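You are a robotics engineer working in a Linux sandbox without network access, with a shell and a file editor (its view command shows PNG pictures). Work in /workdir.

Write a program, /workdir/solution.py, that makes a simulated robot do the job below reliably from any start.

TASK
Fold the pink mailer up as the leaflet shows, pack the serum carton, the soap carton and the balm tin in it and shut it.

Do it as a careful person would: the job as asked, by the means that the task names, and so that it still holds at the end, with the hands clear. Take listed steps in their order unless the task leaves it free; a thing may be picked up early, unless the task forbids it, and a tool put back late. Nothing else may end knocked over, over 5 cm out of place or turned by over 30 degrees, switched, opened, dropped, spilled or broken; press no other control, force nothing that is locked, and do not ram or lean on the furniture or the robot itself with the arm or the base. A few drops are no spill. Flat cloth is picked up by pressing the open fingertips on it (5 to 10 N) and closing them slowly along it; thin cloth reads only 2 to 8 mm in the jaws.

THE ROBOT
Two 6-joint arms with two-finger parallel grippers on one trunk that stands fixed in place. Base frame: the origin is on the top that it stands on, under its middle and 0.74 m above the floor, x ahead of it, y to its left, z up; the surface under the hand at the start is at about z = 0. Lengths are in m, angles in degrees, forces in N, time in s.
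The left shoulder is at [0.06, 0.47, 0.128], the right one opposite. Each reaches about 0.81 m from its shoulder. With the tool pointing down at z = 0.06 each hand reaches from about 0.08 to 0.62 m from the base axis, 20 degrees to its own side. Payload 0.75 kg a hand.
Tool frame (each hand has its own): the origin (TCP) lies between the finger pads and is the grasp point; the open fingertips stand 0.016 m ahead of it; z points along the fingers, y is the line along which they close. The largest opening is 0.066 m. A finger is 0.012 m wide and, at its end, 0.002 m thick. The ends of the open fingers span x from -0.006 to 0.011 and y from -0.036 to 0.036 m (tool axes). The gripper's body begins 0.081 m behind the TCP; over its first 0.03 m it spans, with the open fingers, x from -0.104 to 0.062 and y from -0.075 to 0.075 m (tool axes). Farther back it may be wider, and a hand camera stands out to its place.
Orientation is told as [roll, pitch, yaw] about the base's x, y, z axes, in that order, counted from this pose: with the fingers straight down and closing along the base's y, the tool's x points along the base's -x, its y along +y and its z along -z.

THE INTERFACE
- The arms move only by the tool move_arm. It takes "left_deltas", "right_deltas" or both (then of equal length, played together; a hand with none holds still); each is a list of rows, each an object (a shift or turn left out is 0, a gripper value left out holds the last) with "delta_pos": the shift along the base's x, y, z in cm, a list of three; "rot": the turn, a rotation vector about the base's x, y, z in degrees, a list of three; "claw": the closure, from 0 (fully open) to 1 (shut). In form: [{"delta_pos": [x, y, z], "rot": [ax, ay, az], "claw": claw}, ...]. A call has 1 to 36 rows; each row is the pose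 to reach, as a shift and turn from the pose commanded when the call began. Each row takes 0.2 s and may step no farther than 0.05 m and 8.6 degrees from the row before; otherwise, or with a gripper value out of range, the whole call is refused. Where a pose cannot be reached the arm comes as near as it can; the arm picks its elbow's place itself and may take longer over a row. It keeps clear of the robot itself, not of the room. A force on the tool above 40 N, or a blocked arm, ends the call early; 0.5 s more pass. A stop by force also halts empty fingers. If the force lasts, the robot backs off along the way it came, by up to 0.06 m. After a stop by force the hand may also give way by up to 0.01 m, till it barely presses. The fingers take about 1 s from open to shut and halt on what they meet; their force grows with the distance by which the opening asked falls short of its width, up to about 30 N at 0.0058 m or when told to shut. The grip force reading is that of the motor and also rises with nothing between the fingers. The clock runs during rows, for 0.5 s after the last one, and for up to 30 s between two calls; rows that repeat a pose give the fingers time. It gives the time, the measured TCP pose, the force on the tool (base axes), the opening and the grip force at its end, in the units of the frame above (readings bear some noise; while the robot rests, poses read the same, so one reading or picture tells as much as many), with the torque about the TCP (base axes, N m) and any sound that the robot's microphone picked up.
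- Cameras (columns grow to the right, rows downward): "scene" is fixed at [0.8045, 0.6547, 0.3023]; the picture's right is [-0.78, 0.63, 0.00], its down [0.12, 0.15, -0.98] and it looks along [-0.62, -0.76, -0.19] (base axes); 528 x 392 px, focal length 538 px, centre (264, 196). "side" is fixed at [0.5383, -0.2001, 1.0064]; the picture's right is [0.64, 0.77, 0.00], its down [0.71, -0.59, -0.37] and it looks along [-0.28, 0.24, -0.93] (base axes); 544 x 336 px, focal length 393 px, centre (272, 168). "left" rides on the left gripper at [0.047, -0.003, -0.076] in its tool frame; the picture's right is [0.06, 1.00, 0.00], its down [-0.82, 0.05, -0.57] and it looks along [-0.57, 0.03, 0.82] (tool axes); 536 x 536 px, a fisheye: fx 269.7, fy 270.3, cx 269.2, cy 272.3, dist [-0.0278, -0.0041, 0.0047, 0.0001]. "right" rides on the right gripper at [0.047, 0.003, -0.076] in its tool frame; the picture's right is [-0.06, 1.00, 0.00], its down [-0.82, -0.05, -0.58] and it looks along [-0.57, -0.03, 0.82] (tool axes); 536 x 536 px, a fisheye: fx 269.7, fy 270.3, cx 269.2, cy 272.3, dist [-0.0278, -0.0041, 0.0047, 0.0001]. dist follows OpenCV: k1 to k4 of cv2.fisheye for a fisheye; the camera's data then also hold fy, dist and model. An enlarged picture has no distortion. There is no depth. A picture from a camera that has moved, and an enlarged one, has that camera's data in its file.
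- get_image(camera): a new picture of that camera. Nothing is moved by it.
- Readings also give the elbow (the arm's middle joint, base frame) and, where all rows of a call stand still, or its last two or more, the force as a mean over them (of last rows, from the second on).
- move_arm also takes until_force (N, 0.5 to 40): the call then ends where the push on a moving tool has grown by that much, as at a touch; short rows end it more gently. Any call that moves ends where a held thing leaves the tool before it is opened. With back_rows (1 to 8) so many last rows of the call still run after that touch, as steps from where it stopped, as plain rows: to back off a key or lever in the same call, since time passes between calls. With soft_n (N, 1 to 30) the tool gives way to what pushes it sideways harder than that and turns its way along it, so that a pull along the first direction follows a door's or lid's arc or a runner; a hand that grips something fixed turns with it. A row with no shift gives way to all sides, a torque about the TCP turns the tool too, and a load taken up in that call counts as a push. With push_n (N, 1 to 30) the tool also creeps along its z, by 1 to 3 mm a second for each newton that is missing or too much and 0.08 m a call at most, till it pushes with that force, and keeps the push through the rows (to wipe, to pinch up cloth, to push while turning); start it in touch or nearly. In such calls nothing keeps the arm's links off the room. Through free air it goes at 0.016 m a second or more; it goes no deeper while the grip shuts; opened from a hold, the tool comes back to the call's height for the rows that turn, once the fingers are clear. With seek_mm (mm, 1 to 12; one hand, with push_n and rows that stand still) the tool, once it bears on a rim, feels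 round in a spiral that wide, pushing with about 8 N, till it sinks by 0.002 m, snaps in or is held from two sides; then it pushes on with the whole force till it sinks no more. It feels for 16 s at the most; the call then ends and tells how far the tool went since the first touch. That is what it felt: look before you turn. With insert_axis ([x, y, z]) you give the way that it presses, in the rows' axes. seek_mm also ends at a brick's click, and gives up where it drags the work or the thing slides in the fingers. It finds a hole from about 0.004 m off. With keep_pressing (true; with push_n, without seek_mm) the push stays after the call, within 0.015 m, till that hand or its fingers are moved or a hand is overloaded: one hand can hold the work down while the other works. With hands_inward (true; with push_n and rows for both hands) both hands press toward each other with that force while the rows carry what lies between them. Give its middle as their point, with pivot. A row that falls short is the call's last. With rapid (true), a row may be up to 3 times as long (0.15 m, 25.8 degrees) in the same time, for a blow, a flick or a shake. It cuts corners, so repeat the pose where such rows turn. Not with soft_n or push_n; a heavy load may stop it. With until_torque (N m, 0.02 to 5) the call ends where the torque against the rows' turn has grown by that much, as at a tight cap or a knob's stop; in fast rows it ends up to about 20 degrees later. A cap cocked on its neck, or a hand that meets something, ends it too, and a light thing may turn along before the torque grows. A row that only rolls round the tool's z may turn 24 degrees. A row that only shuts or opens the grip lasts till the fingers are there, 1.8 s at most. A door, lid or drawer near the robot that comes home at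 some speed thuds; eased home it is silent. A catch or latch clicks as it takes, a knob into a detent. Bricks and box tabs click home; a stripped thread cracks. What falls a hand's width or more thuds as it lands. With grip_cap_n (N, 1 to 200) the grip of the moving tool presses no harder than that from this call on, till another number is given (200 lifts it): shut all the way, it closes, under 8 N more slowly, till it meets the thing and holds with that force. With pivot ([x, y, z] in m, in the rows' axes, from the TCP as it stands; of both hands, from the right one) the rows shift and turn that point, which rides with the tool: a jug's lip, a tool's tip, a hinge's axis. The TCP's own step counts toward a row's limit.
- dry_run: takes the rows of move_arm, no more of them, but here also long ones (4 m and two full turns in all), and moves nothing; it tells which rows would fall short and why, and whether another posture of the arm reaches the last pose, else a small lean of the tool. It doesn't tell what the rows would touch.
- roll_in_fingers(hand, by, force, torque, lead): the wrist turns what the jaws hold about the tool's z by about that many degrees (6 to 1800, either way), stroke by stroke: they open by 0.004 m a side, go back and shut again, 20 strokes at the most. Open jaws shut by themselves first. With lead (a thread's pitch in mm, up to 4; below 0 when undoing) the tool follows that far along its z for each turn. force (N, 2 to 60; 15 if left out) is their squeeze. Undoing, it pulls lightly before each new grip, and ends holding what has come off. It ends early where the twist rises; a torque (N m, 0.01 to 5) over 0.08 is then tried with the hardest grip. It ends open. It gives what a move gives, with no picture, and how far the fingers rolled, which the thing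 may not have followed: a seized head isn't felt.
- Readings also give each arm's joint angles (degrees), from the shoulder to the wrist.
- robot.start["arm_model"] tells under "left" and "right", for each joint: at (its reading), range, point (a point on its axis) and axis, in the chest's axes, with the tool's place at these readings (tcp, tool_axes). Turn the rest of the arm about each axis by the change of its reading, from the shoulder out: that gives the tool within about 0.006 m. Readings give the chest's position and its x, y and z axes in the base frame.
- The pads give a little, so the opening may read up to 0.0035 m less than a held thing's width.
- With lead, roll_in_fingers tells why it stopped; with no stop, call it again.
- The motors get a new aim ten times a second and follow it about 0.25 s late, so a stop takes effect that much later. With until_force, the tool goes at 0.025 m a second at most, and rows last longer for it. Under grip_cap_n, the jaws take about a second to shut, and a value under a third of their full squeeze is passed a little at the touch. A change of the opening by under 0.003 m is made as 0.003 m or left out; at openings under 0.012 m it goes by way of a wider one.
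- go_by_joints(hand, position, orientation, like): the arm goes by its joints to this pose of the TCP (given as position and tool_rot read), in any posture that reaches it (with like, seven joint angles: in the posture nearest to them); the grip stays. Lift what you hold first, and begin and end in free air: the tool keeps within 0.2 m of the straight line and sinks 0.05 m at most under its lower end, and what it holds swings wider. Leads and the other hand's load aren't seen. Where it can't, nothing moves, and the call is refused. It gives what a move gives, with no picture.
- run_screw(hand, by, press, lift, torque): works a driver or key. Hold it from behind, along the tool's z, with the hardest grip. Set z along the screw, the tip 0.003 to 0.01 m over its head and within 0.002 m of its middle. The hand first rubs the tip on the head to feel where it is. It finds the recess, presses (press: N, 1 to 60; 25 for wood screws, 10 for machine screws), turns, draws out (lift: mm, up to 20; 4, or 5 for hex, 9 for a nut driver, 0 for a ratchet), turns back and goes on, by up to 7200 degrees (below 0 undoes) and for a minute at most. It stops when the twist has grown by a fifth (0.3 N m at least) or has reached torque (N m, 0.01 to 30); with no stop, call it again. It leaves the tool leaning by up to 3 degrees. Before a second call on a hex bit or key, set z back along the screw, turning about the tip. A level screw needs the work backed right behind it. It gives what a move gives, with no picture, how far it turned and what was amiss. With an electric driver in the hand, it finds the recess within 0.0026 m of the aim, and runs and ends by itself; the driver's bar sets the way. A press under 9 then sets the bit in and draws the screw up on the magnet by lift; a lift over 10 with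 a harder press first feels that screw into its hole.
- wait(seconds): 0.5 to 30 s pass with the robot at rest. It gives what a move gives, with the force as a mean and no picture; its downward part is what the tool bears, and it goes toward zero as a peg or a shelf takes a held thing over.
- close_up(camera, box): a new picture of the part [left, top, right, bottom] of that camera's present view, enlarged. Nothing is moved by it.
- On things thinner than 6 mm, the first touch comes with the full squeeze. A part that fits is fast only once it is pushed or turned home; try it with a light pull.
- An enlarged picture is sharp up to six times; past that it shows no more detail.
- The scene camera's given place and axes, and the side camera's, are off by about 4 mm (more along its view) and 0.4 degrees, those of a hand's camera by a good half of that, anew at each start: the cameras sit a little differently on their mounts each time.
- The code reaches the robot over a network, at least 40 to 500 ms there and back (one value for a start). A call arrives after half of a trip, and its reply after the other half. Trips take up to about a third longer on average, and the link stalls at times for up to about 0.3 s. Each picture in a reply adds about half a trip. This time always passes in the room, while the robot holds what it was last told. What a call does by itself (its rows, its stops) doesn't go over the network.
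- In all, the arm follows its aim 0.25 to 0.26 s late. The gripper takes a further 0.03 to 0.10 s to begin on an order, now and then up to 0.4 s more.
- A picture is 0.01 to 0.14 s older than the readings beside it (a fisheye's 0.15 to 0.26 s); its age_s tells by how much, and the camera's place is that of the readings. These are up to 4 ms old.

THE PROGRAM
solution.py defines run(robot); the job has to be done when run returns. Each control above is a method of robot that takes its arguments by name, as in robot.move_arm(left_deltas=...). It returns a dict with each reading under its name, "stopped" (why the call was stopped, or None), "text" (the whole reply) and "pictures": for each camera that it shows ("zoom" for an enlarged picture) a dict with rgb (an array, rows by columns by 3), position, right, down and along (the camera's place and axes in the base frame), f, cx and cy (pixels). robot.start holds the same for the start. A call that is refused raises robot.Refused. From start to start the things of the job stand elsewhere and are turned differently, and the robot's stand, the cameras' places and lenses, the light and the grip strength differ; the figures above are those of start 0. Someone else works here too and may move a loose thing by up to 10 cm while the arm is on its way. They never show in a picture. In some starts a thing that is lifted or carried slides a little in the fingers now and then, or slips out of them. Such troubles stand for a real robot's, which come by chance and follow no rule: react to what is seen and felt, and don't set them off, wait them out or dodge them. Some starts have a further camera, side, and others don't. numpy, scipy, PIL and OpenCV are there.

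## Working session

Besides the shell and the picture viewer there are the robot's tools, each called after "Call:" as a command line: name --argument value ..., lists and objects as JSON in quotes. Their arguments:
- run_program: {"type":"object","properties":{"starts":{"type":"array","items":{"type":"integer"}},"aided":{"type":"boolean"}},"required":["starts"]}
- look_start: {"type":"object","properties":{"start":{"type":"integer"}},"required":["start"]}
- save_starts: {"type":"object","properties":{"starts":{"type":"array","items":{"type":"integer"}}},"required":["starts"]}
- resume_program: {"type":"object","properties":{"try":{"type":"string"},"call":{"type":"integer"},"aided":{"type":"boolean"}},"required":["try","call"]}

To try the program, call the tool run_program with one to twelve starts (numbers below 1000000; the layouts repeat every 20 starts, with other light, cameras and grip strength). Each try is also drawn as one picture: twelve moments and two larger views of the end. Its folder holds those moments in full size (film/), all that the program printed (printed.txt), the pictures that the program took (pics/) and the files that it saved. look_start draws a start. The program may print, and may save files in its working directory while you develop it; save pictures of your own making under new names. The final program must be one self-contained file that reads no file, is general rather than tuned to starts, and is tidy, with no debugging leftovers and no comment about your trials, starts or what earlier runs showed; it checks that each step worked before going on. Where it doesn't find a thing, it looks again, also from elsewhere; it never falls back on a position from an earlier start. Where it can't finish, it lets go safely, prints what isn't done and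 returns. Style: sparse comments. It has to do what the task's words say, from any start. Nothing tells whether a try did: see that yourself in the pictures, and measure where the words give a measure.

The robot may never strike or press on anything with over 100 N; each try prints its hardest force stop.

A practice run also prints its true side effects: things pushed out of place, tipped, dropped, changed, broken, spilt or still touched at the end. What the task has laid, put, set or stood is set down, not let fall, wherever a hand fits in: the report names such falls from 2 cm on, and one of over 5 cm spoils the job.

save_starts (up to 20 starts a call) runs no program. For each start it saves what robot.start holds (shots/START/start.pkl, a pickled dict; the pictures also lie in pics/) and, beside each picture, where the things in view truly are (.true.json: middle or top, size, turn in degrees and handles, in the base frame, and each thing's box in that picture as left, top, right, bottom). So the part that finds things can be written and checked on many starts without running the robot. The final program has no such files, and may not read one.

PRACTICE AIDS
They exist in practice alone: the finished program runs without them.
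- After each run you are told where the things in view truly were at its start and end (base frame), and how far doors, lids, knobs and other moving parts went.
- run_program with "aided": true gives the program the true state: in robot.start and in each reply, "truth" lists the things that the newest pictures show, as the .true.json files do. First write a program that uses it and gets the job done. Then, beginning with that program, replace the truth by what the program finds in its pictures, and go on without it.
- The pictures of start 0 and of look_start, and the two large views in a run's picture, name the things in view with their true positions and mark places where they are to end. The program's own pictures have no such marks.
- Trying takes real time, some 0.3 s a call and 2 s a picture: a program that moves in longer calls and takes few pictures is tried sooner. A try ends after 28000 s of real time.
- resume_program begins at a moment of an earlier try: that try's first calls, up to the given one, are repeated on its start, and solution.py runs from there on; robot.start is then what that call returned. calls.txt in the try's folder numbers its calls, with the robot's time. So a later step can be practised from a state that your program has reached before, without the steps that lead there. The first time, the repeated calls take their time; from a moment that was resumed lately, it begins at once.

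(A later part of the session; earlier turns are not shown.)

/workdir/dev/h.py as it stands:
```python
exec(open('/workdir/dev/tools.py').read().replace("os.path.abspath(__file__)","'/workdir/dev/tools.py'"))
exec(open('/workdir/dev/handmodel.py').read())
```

```bash
cd /workdir && ./tr "'079_start123',329,365" | cut -c1-230; python3 dev/story.py 079_start123
```

```text
329 crease_side/raise_side/_dropping:1738 |R [10 -215 82] d[1.8 -0. 0. ] F[1 0 1] P[0 0 0] w40.0 in+=92 ou+=90 to+=88 frea+=90 baea+=90 in-=22 front=89 back=86
330 crease_side/raise_side:1064 |R [8 -214 22] d[0.4 0.1 0.4] F[0 0 0] P[0 0 0] w40.0
331 crease_side/raise_side/along_side:933 |L [6 94 29] d[-0.9 1.5 -1.3] F[-1 6 8] P[0 -2 -6] w8.4 |R [9 -57 108] d[0.8 0.5 -0.2] F[-1 -2 1] P[0 2 -2] w65.0 in-=37 to-=7 ou-=89 frea-=90
332 crease_side/raise_side/along_side:933 |L [6 94 29] d[-1.1 1.4 -1.2] F[-2 5 10] P[0 0 -6] w8.4 |R [9 -152 70] d[0.9 -0.1 -1.3] F[2 0 1] P[0 0 0] w65.0 M[2.5 0.5 0. ] in-=24 to-=1 ou-=42 baea-=90
333 crease_side/raise_side/leave_raised:1070 |R [9 -202 141] d[1.2 0.8 -0.7] F[0 1 -1] P[0 0 0] w65.0
334 crease_side/crease_top/_dropping:1738 |R [11 -203 134] d[-3.3 -22.1 85.4] F[-3 0 -1] P[0 0 0] w43.8
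335 crease_side/crease_top/_dropping:1738 |R [12 -203 127] d[-1.8 -21.8 78.4] F[-3 0 -1] P[0 0 0] w21.7
336 crease_side/crease_top/_dropping:1738 |R [14 -203 119] d[-0. -21.6 70.6] F[-3 0 0] P[0 0 0] w0.0
337 crease_side/crease_top/_dropping:1738 |R [16 -181 48] d[1.6 0.3 -0.7] F[0 0 1] P[0 0 0] w0.0 M[2.6 -0.1 0.1]
338 crease_side/crease_top:1086 |R [13 -157 38] d[-0.9 -0.8 -0.8] F[-2 -1 1] P[0 0 0] w0.0 M[2.5 -0.2 0. ] ou-=46
339 crease_side/crease_top/settle:285 |R [15 -156 39] d[0.9 0.7 -0. ] F[-1 -1 -1] P[0 0 0] w0.0 M[2.5 -0.2 0. ]
340 crease_side/crease_top/settle:285 |R [15 -156 39] d[0.5 0.2 0. ] F[0 0 -2] P[0 0 0] w0.0 M[2.5 -0.2 0. ]
341 crease_side/crease_top/through:933 |L [6 94 29] d[-1. 1.1 -1.2] F[-1 3 12] P[0 -2 -6] w8.7 |R [15 -129 64] d[1.1 -29.5 -6.7] F[2 -1 -1] P[0 3 -1] w0.0 M[2.5 -0.2 0. ] ou-=70
342 crease_side/crease_top/through:933 |L [6 94 29] d[-1.1 0.9 -1.2] F[0 5 9] P[0 -2 -6] w8.7 |R [15 -100 70] d[0.8 -1.3 -0.1] F[-1 -6 3] P[0 3 -1] w0.0 M[2.5 -0.2 0. ] to-=9 in-=30 ou-=90
343 crease_side/crease_top/through:933 |L [6 94 29] d[-1. 1. -1.3] F[0 6 13] P[0 -8 -6] w8.7 |R [15 -99 70] d[0.9 -6. 2.9] F[0 -10 7] P[0 10 -17] w0.0 M[2.5 -0.2 0. ] to-=15 in-=32 frea-=104 baea-=101
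344 crease_side/crease_top/through:933 |L [6 94 29] d[-1.1 1. -1.3] F[-1 14 8] P[0 -8 -6] w8.7 |R [15 -97 70] d[0.6 -4.4 2.7] F[0 -13 8] P[0 10 -17] w0.0 M[2.5 -0.2 0. ] to-=23 frea-=112 baea-=109
345 crease_side/crease_top/through:933 |L [6 94 29] d[-1.1 1. -1.3] F[0 12 6] P[0 -8 -6] w8.7 |R [15 -94 68] d[0.6 -1.2 0.9] F[0 -10 11] P[0 10 -17] w0.0 M[2.5 -0.2 0. ] to-=49 in-=24
346 crease_side/crease_top/through:933 |L [6 94 29] d[-1.1 1. -1.3] F[1 10 8] P[0 -8 -6] w8.7 |R [14 -93 66] d[0.5 0.1 -0.8] F[0 -9 18] P[0 10 -17] w0.0 M[2.5 -0.2 0. ] to-=68
347 crease_side/crease_top/through:933 |L [6 94 29] d[-1.1 1. -1.3] F[0 8 10] P[0 -3 -6] w8.7 |R [14 -92 64] d[0.2 -0.2 0.4] F[-1 -8 21] P[0 4 -22] w0.0 M[2.5 -0.2 0. ] to-=82 in-=22
348 crease_side/crease_top/through:933 |L [6 94 29] d[-1.1 1. -1.3] F[1 4 13] P[0 -3 -6] w8.7 |R [14 -92 63] d[0.3 -0.1 -0.5] F[2 -3 24] P[0 4 -22] w0.0 M[2.5 -0.2 0. ] to-=89 in-=9 frea-=110
349 crease_side/crease_top/through:933 |L [6 94 29] d[-1.1 0.8 -1.3] F[0 4 11] P[0 -3 -6] w8.7 |R [14 -92 63] d[0.3 -0.1 -0.6] F[0 -5 24] P[0 4 -22] w0.0 M[2.5 -0.2 0. ]
350 crease_side/crease_top/through:933 |L [6 94 29] d[-1.1 0.8 -1.3] F[0 5 11] P[0 -3 -6] w8.7 |R [14 -92 63] d[0.3 -0.3 -0.6] F[0 -4 24] P[0 4 -22] w0.0 M[2.5 -0.2 0. ] frea-=109
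351 crease_side/crease_top/through:933 |L [6 94 29] d[-1.1 0.8 -1.3] F[1 5 10] P[0 0 -6] w8.7 |R [14 -93 66] d[0.3 60.3 25.5] F[3 -2 8] P[0 0 0] w0.0 M[2.5 -0.2 0. ] to-=77 in-=18 frea-=101 baea-=100
352 crease_side/crease_top/through:933 |L [6 93 29] d[-1. 0.5 -1.3] F[0 2 12] P[0 0 -6] w8.7 |R [14 -101 68] d[-0.3 52.1 28. ] F[3 1 1] P[0 0 0] w0.0 M[2.5 -0.2 0. ] to-=58 ou-=84 frea-=95 baea-=93
353 crease_side/crease_top/through:933 |L [6 93 29] d[-1. 0.5 -1.3] F[-1 2 11] P[0 0 -6] w8.7 |R [14 -135 58] d[0. 18.5 18. ] F[-1 0 3] P[0 0 0] w0.0 M[2.5 -0.2 0. ] to-=68 in-=25 ou-=53
354 crease_side/crease_top/through:933 |L [6 93 29] d[-1. 0.4 -1.3] F[-1 5 9] P[0 0 -6] w8.4 |R [14 -153 42] d[0.4 -0.4 2. ] F[0 -2 5] P[0 0 0] w0.0 M[2.5 -0.2 0. ] to-=74 ou-=30
355 crease_side/crease_top/leave_raised:1070 |R [14 -203 110] d[0.3 0.2 0.2] F[0 1 -2] P[0 0 0] w0.0 M[2.8 -0.4 0.1] to-=51
356 crease_side/see/rise:927 |R [14 -204 135] d[-0.2 -0.5 -0.2] F[-1 0 -2] P[0 0 0] w0.0 M[2.8 -0.4 0.1]
357 crease_side/see/_dropping:1738 |R [27 -165 160] d[1.7 -0. 0.1] F[0 0 -1] P[0 0 0] w65.8 M[2.8 -0.4 0.1]
359    see [ 279.3 -132.9    4.8] 
360 close_side/roll_side/_dropping:1738 |R [8 -172 52] d[0.5 1. 0.8] F[0 0 1] P[0 0 0] w50.2 ou-=41
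361 close_side/roll_side:1107 |R [9 -117 53] d[1.4 1. 1.7] F[-3 -1 1] P[0 1 1] w50.2 to-=65 ou-=67 in-=27
362 close_side/roll_side:1108 |R [9 -82 70] d[0.9 0.4 1.8] F[-2 -4 0] P[0 3 0] w50.8 to-=51 in-=24 ou-=90
363 close_side/roll_side:1109 |R [9 -76 58] d[1.3 0.1 1.6] F[-3 -4 2] P[0 2 0] w58.3 to-=55
364 close_side/roll_side/along_side:933 |L [6 95 29] d[-0.9 0.3 -1.3] F[0 -1 12] P[0 2 -6] w8.4 |R [8 -84 33] d[-0. -2.2 -1.9] F[-1 0 2] P[0 -3 -3] w38.3 in-=52 to-=88 ou-=88 frea-=89 baea-=89
365 close_side/roll_side:1111 |R [8 -81 14] d[-0.1 -0.8 -0.7] F[2 -1 3] P[0 0 -3] w38.6 to-=98
===== 079_start123 gauge [-0.  -1.8 -0.5]
crease_side_right      328 359 f0.90 ou- 40/? to- 46/51 in- 31/24 
close_side_right       359 377 f0.94 ou- 90/? to- 86/81 in- 95/? 371:CLICK2(leave_side)
lock_side_right        377 388 f0.94 ou- 90/? to- 86/95 in- 95/? 
end                    388  
```

Call:
resume_program --try "078_start120" --call 310 --aided true

```text
start 120: the program ran to its end; ended at 685 s after 60 calls; force stops 0; side effects: mailer right side is still touched; mailer right inner is still touched; picture: runs/080_start120/film.png
truly, at the start (base frame, m): pink mailer middle [0.252, -0.11, 0.002], turned 102.0 degrees; serum carton middle [0.211, 0.226, 0.024], turned 91.0 degrees; pink mailer inside top [0.249, -0.111, 0.003], turned 102.0 degrees; soap carton middle [0.281, 0.227, 0.02], turned 84.0 degrees; balm tin middle [0.354, 0.216, 0.02], turned 88.0 degrees; pink mailer front wall middle [0.34, -0.091, 0.002], turned to 0.0 degrees (shut 90.0, open 0.0); pink mailer right front ear middle [0.312, 0.027, 0.002], turned to -0.0 degrees (shut 90.0, open 0.0); pink mailer right outer wall middle [0.225, 0.016, 0.002], turned to -0.0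 degrees (shut 90.0, open 0.0); pink mailer left front ear middle [0.365, -0.209, 0.002], turned to -0.0 degrees (shut 90.0, open 0.0); pink mailer right wall top middle [0.217, 0.049, 0.002], turned to 0.0 degrees (shut 90.0, open 0.0); pink mailer left outer wall middle [0.28, -0.236, 0.002], turned to -0.0 degrees (shut 90.0, open 0.0); pink mailer back wall middle [0.165, -0.129, 0.002], turned to -0.0 degrees (shut 90.0, open 0.0); pink mailer right inner wall middle [0.21, 0.082, 0.002], turned to 0.0 degrees (shut 90.0, open 0.0); order board middle [0.283, 0.223, 0.005], turned 88.0 degrees; pink mailer right back ear middle [0.14, -0.011, 0.002], turned to 0.0 degrees (shut 90.0, open 0.0); pink mailer left wall top middle [0.288, -0.269, 0.002], turned to 0.0 degrees (shut 90.0, open 0.0)
truly, at the end (base frame, m): pink mailer middle [0.269, -0.124, 0.002], turned 99.0 degrees; serum carton middle [0.211, 0.226, 0.024], turned 91.0 degrees; pink mailer inside top [0.266, -0.124, 0.003], turned 99.0 degrees; soap carton middle [0.281, 0.227, 0.02], turned 84.0 degrees; balm tin middle [0.354, 0.216, 0.02], turned 88.0 degrees; pink mailer right inner wall middle [0.255, -0.033, 0.033], turned to 91.5 degrees (shut 90.0, open 0.0); pink mailer right outer wall middle [0.254, -0.027, 0.032], turned to 90.1 degrees (shut 90.0, open 0.0); pink mailer right wall top middle [0.254, -0.03, 0.063], turned to 89.0 degrees (shut 90.0, open 0.0); pink mailer right front ear middle [0.287, -0.025, 0.031], turned to 89.6 degrees (shut 90.0, open 0.0); pink mailer right back ear middle [0.222, -0.035, 0.031], turned to 89.6 degrees (shut 90.0, open 0.0); pink mailer right lid wing middle [0.191, -0.025, 0.121], turned to -1.2 degrees (shut 90.0, open 0.0); pink mailer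 front wall middle [0.328, -0.114, 0.032], turned to 89.2 degrees (shut 90.0, open 0.0); pink mailer back wall middle [0.211, -0.133, 0.032], turned to 88.9 degrees (shut 90.0, open 0.0); pink mailer left lid wing middle [0.226, -0.242, 0.121], turned to 0.2 degrees (shut 90.0, open 0.0); pink mailer left wall top middle [0.285, -0.218, 0.062], turned to 94.9 degrees (shut 90.0, open 0.0); pink mailer lid middle [0.209, -0.134, 0.12], turned to -0.1 degrees (shut 90.0, open 0.0)
truly, parts that move: pink mailer front wall turns from 90 (shut) to 0 (open) degrees: 0 at the start, 0 to 161.2 on the way, 89.2 at the end; pink mailer right front ear turns from 90 (shut) to 0 (open) degrees: -0 at the start, -78.8 to 172 on the way, 89.6 at the end; pink mailer right outer wall turns from 90 (shut) to 0 (open) degrees: -0 at the start, -0.1 to 90.6 on the way, 90.1 at the end; pink mailer left front ear turns from 90 (shut) to 0 (open) degrees: -0 at the start, -78.8 to 172 on the way, 89.5 at the end; pink mailer right wall top turns from 90 (shut) to 0 (open) degrees: 0 at the start, -0.5 to 93.6 on the way, 89 at the end; pink mailer left outer wall turns from 90 (shut) to 0 (open) degrees: -0 at the start, -0.1 to 91.1 on the way, 89.6 at the end; pink mailer back wall turns from 90 (shut) to 0 (open) degrees: -0 at the start, -0 to 92.3 on the way, 88.9 at the end; pink mailer right inner wall turns from 90 (shut) to 0 (open) degrees: 0 at the start, 0 to 102 on the way, 91.5 at the end
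DONE lock_side_right
```

```bash
cd /workdir && ./tr "'080_start120',311,348,('right',)" | cut -c1-200; python3 dev/story.py 080_start120
```

```text
311 crease_side/raise_side/_dropping:1738 |R [9 -215 81] d[0.9 0. -1.1] F[0 1 1] P[0 0 0] w39.8 in+=92 ou+=90 to+=89 frea+=90 baea+=90 in-=23 front=89 back=86
312 crease_side/raise_side:1064 |R [7 -214 23] d[-0.9 0.7 1.1] F[1 0 0] P[0 0 0] w39.8
313 crease_side/raise_side/along_side:933 |R [7 -55 109] d[-1. 2.1 0.4] F[-1 -2 0] P[0 2 -2] w65.6 in-=39 to-=7 ou-=88 frea-=94
314 crease_side/raise_side/along_side:933 |R [8 -152 71] d[0.2 0.3 -0.3] F[0 2 2] P[0 0 0] w65.6 in-=25 to-=1 ou-=42 baea-=89
315 crease_side/raise_side/leave_raised:1070 |R [8 -201 140] d[0.1 1. -1.2] F[0 0 -1] P[0 0 0] w65.6
316 crease_side/crease_top/_dropping:1738 |R [11 -202 134] d[-3.4 -21.1 85. ] F[-1 0 -1] P[0 0 0] w43.9
317 crease_side/crease_top/_dropping:1738 |R [14 -203 127] d[-0.4 -21.4 77.9] F[-2 -1 0] P[0 0 0] w22.4
318 crease_side/crease_top/_dropping:1738 |R [15 -202 119] d[0.6 -20.4 70.4] F[-1 0 -1] P[0 0 0] w0.0
319 crease_side/crease_top/_dropping:1738 |R [14 -182 49] d[-0.5 -0.8 0.3] F[0 0 1] P[0 0 0] w0.0
320 crease_side/crease_top:1086 |R [12 -157 39] d[-2.4 -0.6 0.2] F[-2 0 0] P[0 0 0] w0.0 ou-=46
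321 crease_side/crease_top/settle:285 |R [14 -156 38] d[0.3 0.4 -1. ] F[-2 0 0] P[0 0 0] w0.0
322 crease_side/crease_top/settle:285 |R [15 -156 40] d[1.1 0.7 0.9] F[0 0 -1] P[0 0 0] w0.0
323 crease_side/crease_top/through:933 |R [13 -129 62] d[-1.2 -29.9 -8.6] F[1 0 -1] P[0 3 -1] w0.0 ou-=69
324 crease_side/crease_top/through:933 |R [13 -101 68] d[-0.8 -1.7 -2.1] F[-1 -7 3] P[0 3 -1] w0.0 to-=8 ou-=91 baea-=93
325 crease_side/crease_top/through:933 |R [15 -98 68] d[0.8 -5.8 1.1] F[-4 -10 6] P[0 10 -17] w0.0 to-=13 in-=28 frea-=102 baea-=100
326 crease_side/crease_top/through:933 |R [15 -97 68] d[1.2 -4. 0.8] F[1 -11 5] P[0 10 -17] w0.0 to-=23 frea-=111 baea-=108
327 crease_side/crease_top/through:933 |R [15 -95 67] d[1.1 -2.5 0.3] F[0 -11 10] P[0 10 -17] w0.0 to-=39
328 crease_side/crease_top/through:933 |R [15 -93 65] d[1. 0.1 -1.8] F[-1 -11 20] P[0 10 -17] w0.0 to-=68 in-=26
329 crease_side/crease_top/through:933 |R [15 -92 64] d[0.9 -0.9 0.4] F[-3 -9 23] P[0 4 -22] w0.0 to-=81 in-=23
330 crease_side/crease_top/through:933 |R [15 -92 64] d[0.9 -0.7 -0.2] F[-2 -5 25] P[0 4 -22] w0.0 to-=90 in-=8
331 crease_side/crease_top/through:933 |R [15 -92 64] d[0.9 -0.9 -0.2] F[-2 -5 25] P[0 4 -22] w0.0
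332 crease_side/crease_top/through:933 |R [15 -92 64] d[0.9 -0.8 -0.3] F[-2 -5 27] P[0 4 -22] w0.0
333 crease_side/crease_top/through:933 |R [15 -93 65] d[1.2 60.5 24.8] F[2 -3 11] P[0 0 0] w0.0 to-=78 in-=17 frea-=106 baea-=107
334 crease_side/crease_top/through:933 |R [14 -101 67] d[0.2 51.9 27. ] F[2 0 1] P[0 0 0] w0.0 to-=58 ou-=85 frea-=94 baea-=93
335 crease_side/crease_top/through:933 |R [15 -137 56] d[0.6 16. 16.4] F[-1 -3 4] P[0 0 0] w0.0 to-=66 in-=22 ou-=51
336 crease_side/crease_top/through:933 |R [15 -155 40] d[1.1 -2.1 -0.3] F[-1 -3 3] P[0 0 0] w0.0 to-=68 ou-=30
337 crease_side/crease_top/leave_raised:1070 |R [15 -204 109] d[1.3 -0.8 -0.6] F[0 0 -1] P[0 0 0] w0.0 to-=51
338 crease_side/see/rise:927 |R [15 -204 133] d[0.9 -0.8 -1.6] F[0 0 -1] P[0 0 0] w0.0
339 crease_side/see/_dropping:1738 |R [27 -164 161] d[2.2 1.2 1.4] F[0 1 -1] P[0 0 0] w66.0
341    see [ 265.  -124.5    9.5] 
342 close_side/roll_side/_dropping:1738 |R [6 -174 52] d[-1.6 -0.6 1.1] F[1 -1 0] P[0 0 0] w50.0 ou-=41
343 close_side/roll_side:1107 |R [9 -117 53] d[1.4 1.1 1.9] F[-2 0 2] P[0 1 1] w50.0 to-=66 ou-=66 in-=28
344 close_side/roll_side:1108 |R [10 -83 69] d[2.2 -0.2 0.6] F[-1 -5 -1] P[0 3 0] w50.3 to-=51 in-=24 ou-=90
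345 close_side/roll_side:1109 |R [9 -76 57] d[1.3 -0.2 0.9] F[0 -3 1] P[0 2 0] w58.5 to-=57
346 close_side/roll_side/along_side:933 |R [8 -85 33] d[0.2 -3.6 -2.3] F[-2 0 1] P[0 -3 -3] w37.7 in-=54 to-=88 ou-=88 frea-=89 baea-=89
347 close_side/roll_side:1111 |R [8 -82 13] d[-0.3 -1.3 -2.2] F[0 0 2] P[0 0 -3] w37.7 to-=98
348 close_side/roll_side:1112 |R [7 -95 11] d[-0.8 -0.1 -2.1] F[3 3 2] P[0 0 -5] w8.2 ou-=90 in-=109 to-=71
===== 080_start120 gauge [-5.   0.4  0. ]
crease_side_right      310 341 f0.90 ou- 40/? to- 46/51 in- 30/22 
close_side_right       341 359 f0.93 ou- 90/? to- 86/77 in- 95/? 
lock_side_right        359 370 f0.92 ou- 90/? to- 85/95 in- 95/? 365:CLICK2(seat_side)
end                    370  
```

```bash
cd /workdir && ./mk "last='lock_side_right'" && python3 dev/sim.py 2>&1 | grep -E "clear|dry|Error|Stuck"
```

```text
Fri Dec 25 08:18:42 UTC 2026
! 70 fold_back_ear/fold hands clear by 13 at row 20
! 71 fold_back_ear/fold hands clear by 15 at row 0
! 156 fold_front_ear/crease_front_ear hands clear by 15 at row 2
dry ok 206 calls 446 s
```

Call:
run_program --starts '[121,138,140,141,143,144,146,149,152,155,157,158]' --aided true

```text
start 121: the program ran to its end; ended at 740 s after 404 calls; force stops 0; side effects: mailer right side is still touched; mailer right inner is still touched; picture: runs/081_start121/film.png
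truly, at the start (base frame, m): pink mailer middle [0.293, -0.135, 0.002], turned 83.0 degrees; serum carton middle [0.199, 0.258, 0.024], turned 79.0 degrees; pink mailer inside top [0.289, -0.134, 0.003], turned 83.0 degrees; soap carton middle [0.268, 0.245, 0.02], turned 72.0 degrees; balm tin middle [0.338, 0.22, 0.02], turned 76.0 degrees; pink mailer right front ear middle [0.396, -0.026, 0.002], turned to -0.0 degrees (shut 90.0, open 0.0); pink mailer right outer wall middle [0.31, -0.007, 0.002], turned to -0.0 degrees (shut 90.0, open 0.0); pink mailer right wall top middle [0.314, 0.027, 0.002], turned to 0.0 degrees (shut 90.0, open 0.0); pink mailer right inner wall middle [0.318, 0.06, 0.002], turned to 0.0 degrees (shut 90.0, open 0.0); pink mailer front wall middle [0.382, -0.146, 0.002], turned to 0.0 degrees (shut 90.0, open 0.0); pink mailer right back ear middle [0.221, -0.003, 0.002], turned to 0.0 degrees (shut 90.0, open 0.0); pink mailer back wall middle [0.204, -0.123, 0.002], turned to -0.0 degrees (shut 90.0, open 0.0); order board middle [0.269, 0.241, 0.005], turned 76.0 degrees; pink mailer left front ear middle [0.365, -0.266, 0.002], turned to -0.0 degrees (shut 90.0, open 0.0); pink mailer right lid wing middle [0.13, -0.003, 0.002], turned to 0.0 degrees (shut 90.0, open 0.0); pink mailer left outer wall middle [0.276, -0.263, 0.002], turned to -0.0 degrees (shut 90.0, open 0.0)
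truly, at the end (base frame, m): pink mailer middle [0.282, -0.134, 0.002], turned 90.0 degrees; serum carton middle [0.199, 0.258, 0.024], turned 79.0 degrees; pink mailer inside top [0.278, -0.134, 0.003], turned 90.0 degrees; soap carton middle [0.268, 0.245, 0.02], turned 72.0 degrees; balm tin middle [0.338, 0.22, 0.02], turned 76.0 degrees; pink mailer right inner wall middle [0.282, -0.042, 0.033], turned to 96.4 degrees (shut 90.0, open 0.0); pink mailer right outer wall middle [0.282, -0.036, 0.032], turned to 89.9 degrees (shut 90.0, open 0.0); pink mailer right wall top middle [0.282, -0.039, 0.063], turned to 84.1 degrees (shut 90.0, open 0.0); pink mailer right front ear middle [0.315, -0.039, 0.031], turned to 89.6 degrees (shut 90.0, open 0.0); pink mailer right back ear middle [0.249, -0.039, 0.031], turned to 89.6 degrees (shut 90.0, open 0.0); pink mailer right lid wing middle [0.22, -0.025, 0.121], turned to -1.2 degrees (shut 90.0, open 0.0); pink mailer front wall middle [0.342, -0.134, 0.032], turned to 89.4 degrees (shut 90.0, open 0.0); pink mailer back wall middle [0.223, -0.134, 0.032], turned to 89.0 degrees (shut 90.0, open 0.0); pink mailer left lid wing middle [0.221, -0.244, 0.121], turned to 0.2 degrees (shut 90.0, open 0.0); pink mailer left wall top middle [0.282, -0.229, 0.062], turned to 94.9 degrees (shut 90.0, open 0.0); pink mailer lid middle [0.221, -0.134, 0.12], turned to -0.3 degrees (shut 90.0, open 0.0)
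truly, parts that move: pink mailer right front ear turns from 90 (shut) to 0 (open) degrees: -0 at the start, -78.5 to 172 on the way, 89.6 at the end; pink mailer right outer wall turns from 90 (shut) to 0 (open) degrees: -0 at the start, -0.1 to 97.7 on the way, 89.9 at the end; pink mailer right wall top turns from 90 (shut) to 0 (open) degrees: 0 at the start, 0 to 88.3 on the way, 84.1 at the end; pink mailer right inner wall turns from 90 (shut) to 0 (open) degrees: 0 at the start, 0 to 110 on the way, 96.4 at the end; pink mailer front wall turns from 90 (shut) to 0 (open) degrees: 0 at the start, 0 to 161.1 on the way, 89.4 at the end; pink mailer right back ear turns from 90 (shut) to 0 (open) degrees: 0 at the start, -0.1 to 172 on the way, 89.6 at the end; pink mailer back wall turns from 90 (shut) to 0 (open) degrees: -0 at the start, -0 to 91.7 on the way, 89 at the end; pink mailer left front ear turns from 90 (shut) to 0 (open) degrees: -0 at the start, -78.5 to 172 on the way, 89.5 at the end
calibrated [7, 8] [ 290.5 -137.4   -7.4] 1.16 0.97
Starting a step anew, as the left hand cannot reach [296. -39.  64.]
DONE lock_side_right

start 138: the program ran to its end; ended at 725 s after 372 calls; force stops 1, the hardest at 42 N; side effects: mailer right side is still touched; mailer right inner is still touched; picture: runs/081_start138/film.png
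truly, at the start (base frame, m): pink mailer middle [0.272, -0.11, 0.002], turned 119.0 degrees; serum carton middle [0.202, 0.211, 0.024], turned 95.0 degrees; pink mailer inside top [0.268, -0.112, 0.003], turned 119.0 degrees; soap carton middle [0.271, 0.217, 0.02], turned 88.0 degrees; balm tin middle [0.346, 0.211, 0.02], turned 92.0 degrees; pink mailer front wall middle [0.35, -0.067, 0.002], turned to 0.0 degrees (shut 90.0, open 0.0); pink mailer right front ear middle [0.291, 0.039, 0.002], turned to -0.0 degrees (shut 90.0, open 0.0); pink mailer left front ear middle [0.408, -0.174, 0.002], turned to -0.0 degrees (shut 90.0, open 0.0); pink mailer right outer wall middle [0.21, 0.003, 0.002], turned to -0.0 degrees (shut 90.0, open 0.0); pink mailer right wall top middle [0.193, 0.033, 0.002], turned to 0.0 degrees (shut 90.0, open 0.0); pink mailer left outer wall middle [0.334, -0.223, 0.002], turned to -0.0 degrees (shut 90.0, open 0.0); pink mailer back wall middle [0.193, -0.153, 0.002], turned to -0.0 degrees (shut 90.0, open 0.0); pink mailer right inner wall middle [0.177, 0.062, 0.002], turned to 0.0 degrees (shut 90.0, open 0.0); pink mailer left wall top middle [0.351, -0.253, 0.002], turned to 0.0 degrees (shut 90.0, open 0.0); pink mailer right back ear middle [0.136, -0.046, 0.002], turned to 0.0 degrees (shut 90.0, open 0.0); order board middle [0.274, 0.213, 0.005], turned 92.0 degrees
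truly, at the end (base frame, m): pink mailer middle [0.271, -0.136, 0.002], turned 97.0 degrees; serum carton middle [0.202, 0.211, 0.024], turned 95.0 degrees; pink mailer inside top [0.267, -0.136, 0.003], turned 97.0 degrees; soap carton middle [0.271, 0.217, 0.02], turned 88.0 degrees; balm tin middle [0.346, 0.211, 0.02], turned 92.0 degrees; pink mailer right outer wall middle [0.259, -0.038, 0.032], turned to 90.0 degrees (shut 90.0, open 0.0); pink mailer right inner wall middle [0.26, -0.045, 0.032], turned to 86.5 degrees (shut 90.0, open 0.0); pink mailer right wall top middle [0.259, -0.042, 0.062], turned to 94.0 degrees (shut 90.0, open 0.0); pink mailer right front ear middle [0.292, -0.038, 0.031], turned to 89.6 degrees (shut 90.0, open 0.0); pink mailer right back ear middle [0.226, -0.046, 0.031], turned to 89.6 degrees (shut 90.0, open 0.0); pink mailer right lid wing middle [0.196, -0.035, 0.121], turned to -1.2 degrees (shut 90.0, open 0.0); pink mailer front wall middle [0.33, -0.129, 0.032], turned to 89.2 degrees (shut 90.0, open 0.0); pink mailer back wall middle [0.212, -0.143, 0.032], turned to 89.2 degrees (shut 90.0, open 0.0); pink mailer left lid wing middle [0.224, -0.252, 0.121], turned to 0.2 degrees (shut 90.0, open 0.0); pink mailer left wall top middle [0.283, -0.23, 0.062], turned to 93.7 degrees (shut 90.0, open 0.0); pink mailer lid middle [0.21, -0.144, 0.12], turned to -0.7 degrees (shut 90.0, open 0.0)
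truly, parts that move: pink mailer front wall turns from 90 (shut) to 0 (open) degrees: 0 at the start, 0 to 160.8 on the way, 89.2 at the end; pink mailer right front ear turns from 90 (shut) to 0 (open) degrees: -0 at the start, -77.5 to 172 on the way, 89.6 at the end; pink mailer left front ear turns from 90 (shut) to 0 (open) degrees: -0 at the start, -77.5 to 172 on the way, 89.5 at the end; pink mailer right outer wall turns from 90 (shut) to 0 (open) degrees: -0 at the start, -0.1 to 94 on the way, 90 at the end; pink mailer right wall top turns from 90 (shut) to 0 (open) degrees: 0 at the start, 0 to 94.9 on the way, 94 at the end; pink mailer left outer wall turns from 90 (shut) to 0 (open) degrees: -0 at the start, -0.1 to 91 on the way, 89.6 at the end; pink mailer back wall turns from 90 (shut) to 0 (open) degrees: -0 at the start, -0 to 92.3 on the way, 89.2 at the end; pink mailer right inner wall turns from 90 (shut) to 0 (open) degrees: 0 at the start, 0 to 100.8 on the way, 86.5 at the end
calibrated [7, 8] [ 272.4 -108.6   28.7] 0.79 0.99
Starting a step anew, as stopped in row 3 (right hand): the force on the tool passed its limit at 42 N (the readings are from after the stop); the commanded pose is now the measured one
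DONE lock_side_right

start 140: the program ran to its end; ended at 605 s after 376 calls; force stops 1, the hardest at 40 N; side effects: mailer flap is still touched; picture: runs/081_start140/film.png
truly, at the start (base frame, m): pink mailer middle [0.252, -0.11, 0.002], turned 102.0 degrees; serum carton middle [0.211, 0.226, 0.024], turned 91.0 degrees; pink mailer inside top [0.249, -0.111, 0.003], turned 102.0 degrees; soap carton middle [0.281, 0.227, 0.02], turned 84.0 degrees; balm tin middle [0.354, 0.216, 0.02], turned 88.0 degrees; pink mailer front wall middle [0.34, -0.091, 0.002], turned to 0.0 degrees (shut 90.0, open 0.0); pink mailer right front ear middle [0.312, 0.027, 0.002], turned to -0.0 degrees (shut 90.0, open 0.0); order board middle [0.283, 0.223, 0.005], turned 88.0 degrees; pink mailer right outer wall middle [0.225, 0.016, 0.002], turned to -0.0 degrees (shut 90.0, open 0.0); pink mailer right wall top middle [0.217, 0.049, 0.002], turned to 0.0 degrees (shut 90.0, open 0.0); pink mailer left front ear middle [0.365, -0.209, 0.002], turned to -0.0 degrees (shut 90.0, open 0.0); pink mailer right inner wall middle [0.21, 0.082, 0.002], turned to 0.0 degrees (shut 90.0, open 0.0); pink mailer back wall middle [0.165, -0.129, 0.002], turned to -0.0 degrees (shut 90.0, open 0.0); pink mailer left outer wall middle [0.28, -0.236, 0.002], turned to -0.0 degrees (shut 90.0, open 0.0); pink mailer right back ear middle [0.14, -0.011, 0.002], turned to 0.0 degrees (shut 90.0, open 0.0); pink mailer left wall top middle [0.288, -0.269, 0.002], turned to 0.0 degrees (shut 90.0, open 0.0)
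truly, at the end (base frame, m): pink mailer middle [0.273, -0.128, 0.023], turned 90.0 degrees; serum carton middle [0.211, 0.226, 0.024], turned 91.0 degrees; pink mailer inside top [0.268, -0.128, 0.023], turned 90.0 degrees; soap carton middle [0.281, 0.227, 0.02], turned 84.0 degrees; balm tin middle [0.354, 0.216, 0.02], turned 88.0 degrees; pink mailer right inner wall middle [0.247, -0.016, 0.089], turned to 81.3 degrees (shut 90.0, open 0.0); pink mailer right wall top middle [0.254, 0.008, 0.072], turned to 14.2 degrees (shut 90.0, open 0.0); pink mailer right front ear middle [0.293, -0.033, 0.062], turned to 89.9 degrees (shut 90.0, open 0.0); pink mailer right outer wall middle [0.264, -0.011, 0.046], turned to 53.7 degrees (shut 90.0, open 0.0); pink mailer left front ear middle [0.331, -0.242, 0.079], turned to -42.1 degrees (shut 90.0, open 0.0); pink mailer right back ear middle [0.201, -0.03, 0.036], turned to 85.5 degrees (shut 90.0, open 0.0); pink mailer front wall middle [0.316, -0.128, 0.073], turned to 91.3 degrees (shut 90.0, open 0.0); pink mailer left inner wall middle [0.271, -0.324, 0.025], turned to 0.9 degrees (shut 90.0, open 0.0); pink mailer left wall top middle [0.271, -0.29, 0.024], turned to 0.8 degrees (shut 90.0, open 0.0); pink mailer left outer wall middle [0.272, -0.257, 0.024], turned to 0.2 degrees (shut 90.0, open 0.0); pink mailer right lid wing middle [0.106, -0.019, 0.043], turned to 24.2 degrees (shut 90.0, open 0.0)
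truly, parts that move: pink mailer front wall turns from 90 (shut) to 0 (open) degrees: 0 at the start, 0 to 161.2 on the way, 91.3 at the end; pink mailer right front ear turns from 90 (shut) to 0 (open) degrees: -0 at the start, -78.8 to 172 on the way, 89.9 at the end; pink mailer right outer wall turns from 90 (shut) to 0 (open) degrees: -0 at the start, -0.1 to 97.1 on the way, 53.7 at the end; pink mailer right wall top turns from 90 (shut) to 0 (open) degrees: 0 at the start, -15.2 to 85.4 on the way, 14.2 at the end; pink mailer left front ear turns from 90 (shut) to 0 (open) degrees: -0 at the start, -78.8 to -0 on the way, -42.1 at the end; pink mailer right inner wall turns from 90 (shut) to 0 (open) degrees: 0 at the start, 0 to 138.6 on the way, 81.3 at the end; pink mailer back wall turns from 90 (shut) to 0 (open) degrees: -0 at the start, -0 to 92.3 on the way, 42.8 at the end; pink mailer left outer wall turns from 90 (shut) to 0 (open) degrees: -0 at the start, -0 to 9.4 on the way, 0.2 at the end
calibrated [7, 8] [ 248.3 -109.5   12.6] 0.84 0.95
Starting a step anew, as stopped in row 2 (left hand): the force on the tool passed its limit at 40 N (the readings are from after the stop); the commanded pose is now the measured one
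Starting a step anew, as stopped in row 4 (left hand): the arm was blocked; the commanded pose is now the measured one
Starting a step anew, as the mailer cannot be made out
Starting a step anew, as the left hand cannot reach [263. -26. 214.]
Starting a step anew, as the mailer cannot be made out
Starting a step anew, as the mailer cannot be made out
Starting a step anew, as the mailer cannot be made out
STUCK in close_side_left the mailer cannot be made out

start 141: the program ran to its end; ended at 710 s after 388 calls; force stops 0; side effects: mailer right side is still touched; mailer right inner is still touched; picture: runs/081_start141/film.png
truly, at the start (base frame, m): pink mailer middle [0.293, -0.135, 0.002], turned 83.0 degrees; serum carton middle [0.199, 0.258, 0.024], turned 79.0 degrees; pink mailer inside top [0.289, -0.134, 0.003], turned 83.0 degrees; soap carton middle [0.268, 0.245, 0.02], turned 72.0 degrees; balm tin middle [0.338, 0.22, 0.02], turned 76.0 degrees; pink mailer front wall middle [0.382, -0.146, 0.002], turned to 0.0 degrees (shut 90.0, open 0.0); order board middle [0.269, 0.241, 0.005], turned 76.0 degrees; pink mailer right front ear middle [0.396, -0.026, 0.002], turned to -0.0 degrees (shut 90.0, open 0.0); pink mailer right outer wall middle [0.31, -0.007, 0.002], turned to -0.0 degrees (shut 90.0, open 0.0); pink mailer back wall middle [0.204, -0.123, 0.002], turned to -0.0 degrees (shut 90.0, open 0.0); pink mailer right wall top middle [0.314, 0.027, 0.002], turned to 0.0 degrees (shut 90.0, open 0.0); pink mailer left front ear middle [0.365, -0.266, 0.002], turned to -0.0 degrees (shut 90.0, open 0.0); pink mailer right back ear middle [0.221, -0.003, 0.002], turned to 0.0 degrees (shut 90.0, open 0.0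); pink mailer left outer wall middle [0.276, -0.263, 0.002], turned to -0.0 degrees (shut 90.0, open 0.0); pink mailer right inner wall middle [0.318, 0.06, 0.002], turned to 0.0 degrees (shut 90.0, open 0.0); pink mailer left wall top middle [0.272, -0.296, 0.002], turned to 0.0 degrees (shut 90.0, open 0.0)
truly, at the end (base frame, m): pink mailer middle [0.287, -0.13, 0.002], turned 92.0 degrees; serum carton middle [0.199, 0.258, 0.024], turned 79.0 degrees; pink mailer inside top [0.283, -0.131, 0.003], turned 92.0 degrees; soap carton middle [0.268, 0.245, 0.02], turned 72.0 degrees; balm tin middle [0.338, 0.22, 0.02], turned 76.0 degrees; pink mailer right wall top middle [0.283, -0.036, 0.063], turned to 87.0 degrees (shut 90.0, open 0.0); pink mailer right inner wall middle [0.283, -0.039, 0.033], turned to 93.4 degrees (shut 90.0, open 0.0); pink mailer right outer wall middle [0.283, -0.032, 0.032], turned to 89.8 degrees (shut 90.0, open 0.0); pink mailer right front ear middle [0.316, -0.034, 0.031], turned to 89.6 degrees (shut 90.0, open 0.0); pink mailer right back ear middle [0.25, -0.037, 0.031], turned to 89.6 degrees (shut 90.0, open 0.0); pink mailer right lid wing middle [0.221, -0.023, 0.121], turned to -1.2 degrees (shut 90.0, open 0.0); pink mailer front wall middle [0.346, -0.128, 0.032], turned to 89.4 degrees (shut 90.0, open 0.0); pink mailer back wall middle [0.227, -0.133, 0.032], turned to 89.1 degrees (shut 90.0, open 0.0); pink mailer left lid wing middle [0.23, -0.242, 0.121], turned to 0.2 degrees (shut 90.0, open 0.0); pink mailer left wall top middle [0.29, -0.226, 0.062], turned to 94.9 degrees (shut 90.0, open 0.0); pink mailer lid middle [0.226, -0.133, 0.12], turned to -0.0 degrees (shut 90.0, open 0.0)
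truly, parts that move: pink mailer front wall turns from 90 (shut) to 0 (open) degrees: 0 at the start, 0 to 161.3 on the way, 89.4 at the end; pink mailer right front ear turns from 90 (shut) to 0 (open) degrees: -0 at the start, -78.9 to 172 on the way, 89.6 at the end; pink mailer right outer wall turns from 90 (shut) to 0 (open) degrees: -0 at the start, -0.1 to 94.3 on the way, 89.8 at the end; pink mailer back wall turns from 90 (shut) to 0 (open) degrees: -0 at the start, -0 to 92.2 on the way, 89.1 at the end; pink mailer right wall top turns from 90 (shut) to 0 (open) degrees: 0 at the start, 0 to 97.5 on the way, 87 at the end; pink mailer left front ear turns from 90 (shut) to 0 (open) degrees: -0 at the start, -78.9 to 172 on the way, 89.5 at the end; pink mailer right back ear turns from 90 (shut) to 0 (open) degrees: 0 at the start, 0 to 172 on the way, 89.6 at the end; pink mailer left outer wall turns from 90 (shut) to 0 (open) degrees: -0 at the start, -0.1 to 91 on the way, 89.6 at the end
calibrated [7, 8] [ 290.4 -137.4   -7.4] 1.23 0.98
DONE lock_side_right

start 143: the program ran to its end; ended at 701 s after 406 calls; force stops 1, the hardest at 40 N; side effects: mailer right side is still touched; mailer right inner is still touched; picture: runs/081_start143/film.png
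truly, at the start (base frame, m): pink mailer middle [0.247, -0.126, 0.002], turned 105.0 degrees; serum carton middle [0.191, 0.237, 0.024], turned 98.0 degrees; pink mailer inside top [0.243, -0.127, 0.003], turned 105.0 degrees; soap carton middle [0.26, 0.247, 0.02], turned 91.0 degrees; balm tin middle [0.335, 0.245, 0.02], turned 95.0 degrees; pink mailer front wall middle [0.334, -0.103, 0.002], turned to 0.0 degrees (shut 90.0, open 0.0); pink mailer right front ear middle [0.302, 0.014, 0.002], turned to -0.0 degrees (shut 90.0, open 0.0); order board middle [0.263, 0.243, 0.005], turned 95.0 degrees; pink mailer right outer wall middle [0.215, -0.001, 0.002], turned to -0.0 degrees (shut 90.0, open 0.0); pink mailer right wall top middle [0.206, 0.032, 0.002], turned to 0.0 degrees (shut 90.0, open 0.0); pink mailer left front ear middle [0.363, -0.221, 0.002], turned to -0.0 degrees (shut 90.0, open 0.0); pink mailer right inner wall middle [0.198, 0.064, 0.002], turned to 0.0 degrees (shut 90.0, open 0.0); pink mailer left outer wall middle [0.28, -0.25, 0.002], turned to -0.0 degrees (shut 90.0, open 0.0); pink mailer back wall middle [0.161, -0.148, 0.002], turned to -0.0 degrees (shut 90.0, open 0.0); pink mailer right back ear middle [0.131, -0.031, 0.002], turned to 0.0 degrees (shut 90.0, open 0.0); pink mailer left wall top middle [0.288, -0.283, 0.002], turned to 0.0 degrees (shut 90.0, open 0.0)
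truly, at the end (base frame, m): pink mailer middle [0.273, -0.125, 0.002], turned 95.0 degrees; serum carton middle [0.191, 0.237, 0.024], turned 98.0 degrees; pink mailer inside top [0.269, -0.125, 0.003], turned 95.0 degrees; soap carton middle [0.26, 0.247, 0.02], turned 91.0 degrees; balm tin middle [0.335, 0.245, 0.02], turned 95.0 degrees; pink mailer right inner wall middle [0.265, -0.034, 0.033], turned to 94.7 degrees (shut 90.0, open 0.0); pink mailer right outer wall middle [0.264, -0.027, 0.032], turned to 90.2 degrees (shut 90.0, open 0.0); pink mailer right wall top middle [0.264, -0.031, 0.063], turned to 85.7 degrees (shut 90.0, open 0.0); pink mailer right front ear middle [0.297, -0.027, 0.031], turned to 89.7 degrees (shut 90.0, open 0.0); pink mailer right back ear middle [0.231, -0.033, 0.031], turned to 89.7 degrees (shut 90.0, open 0.0); pink mailer right lid wing middle [0.201, -0.022, 0.121], turned to -1.2 degrees (shut 90.0, open 0.0); pink mailer front wall middle [0.332, -0.12, 0.032], turned to 89.4 degrees (shut 90.0, open 0.0); pink mailer back wall middle [0.213, -0.13, 0.032], turned to 88.9 degrees (shut 90.0, open 0.0); pink mailer left lid wing middle [0.221, -0.24, 0.121], turned to 0.2 degrees (shut 90.0, open 0.0); pink mailer left wall top middle [0.281, -0.22, 0.062], turned to 94.9 degrees (shut 90.0, open 0.0); pink mailer lid middle [0.211, -0.131, 0.12], turned to -0.2 degrees (shut 90.0, open 0.0)
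truly, parts that move: pink mailer front wall turns from 90 (shut) to 0 (open) degrees: 0 at the start, 0 to 161.3 on the way, 89.4 at the end; pink mailer right front ear turns from 90 (shut) to 0 (open) degrees: -0 at the start, -78.9 to 172 on the way, 89.7 at the end; pink mailer right outer wall turns from 90 (shut) to 0 (open) degrees: -0 at the start, -0.1 to 97.1 on the way, 90.2 at the end; pink mailer right wall top turns from 90 (shut) to 0 (open) degrees: 0 at the start, 0 to 91.1 on the way, 85.7 at the end; pink mailer left front ear turns from 90 (shut) to 0 (open) degrees: -0 at the start, -78.9 to 172 on the way, 89.5 at the end; pink mailer right inner wall turns from 90 (shut) to 0 (open) degrees: 0 at the start, 0 to 110.1 on the way, 94.7 at the end; pink mailer left outer wall turns from 90 (shut) to 0 (open) degrees: -0 at the start, -0.1 to 91 on the way, 89.6 at the end; pink mailer back wall turns from 90 (shut) to 0 (open) degrees: -0 at the start, -0 to 92.3 on the way, 88.9 at the end
calibrated [7, 8] [ 247.5 -129.1   14.1] 0.7 0.97
Starting a step anew, as stopped in row 8 (left hand): the force on the tool passed its limit at 40 N (the readings are from after the stop); the commanded pose is now the measured one
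DONE lock_side_right

start 144: the program ran to its end; ended at 745 s after 347 calls; force stops 0; side effects: mailer right side is still touched; mailer right inner is still touched; picture: runs/081_start144/film.png
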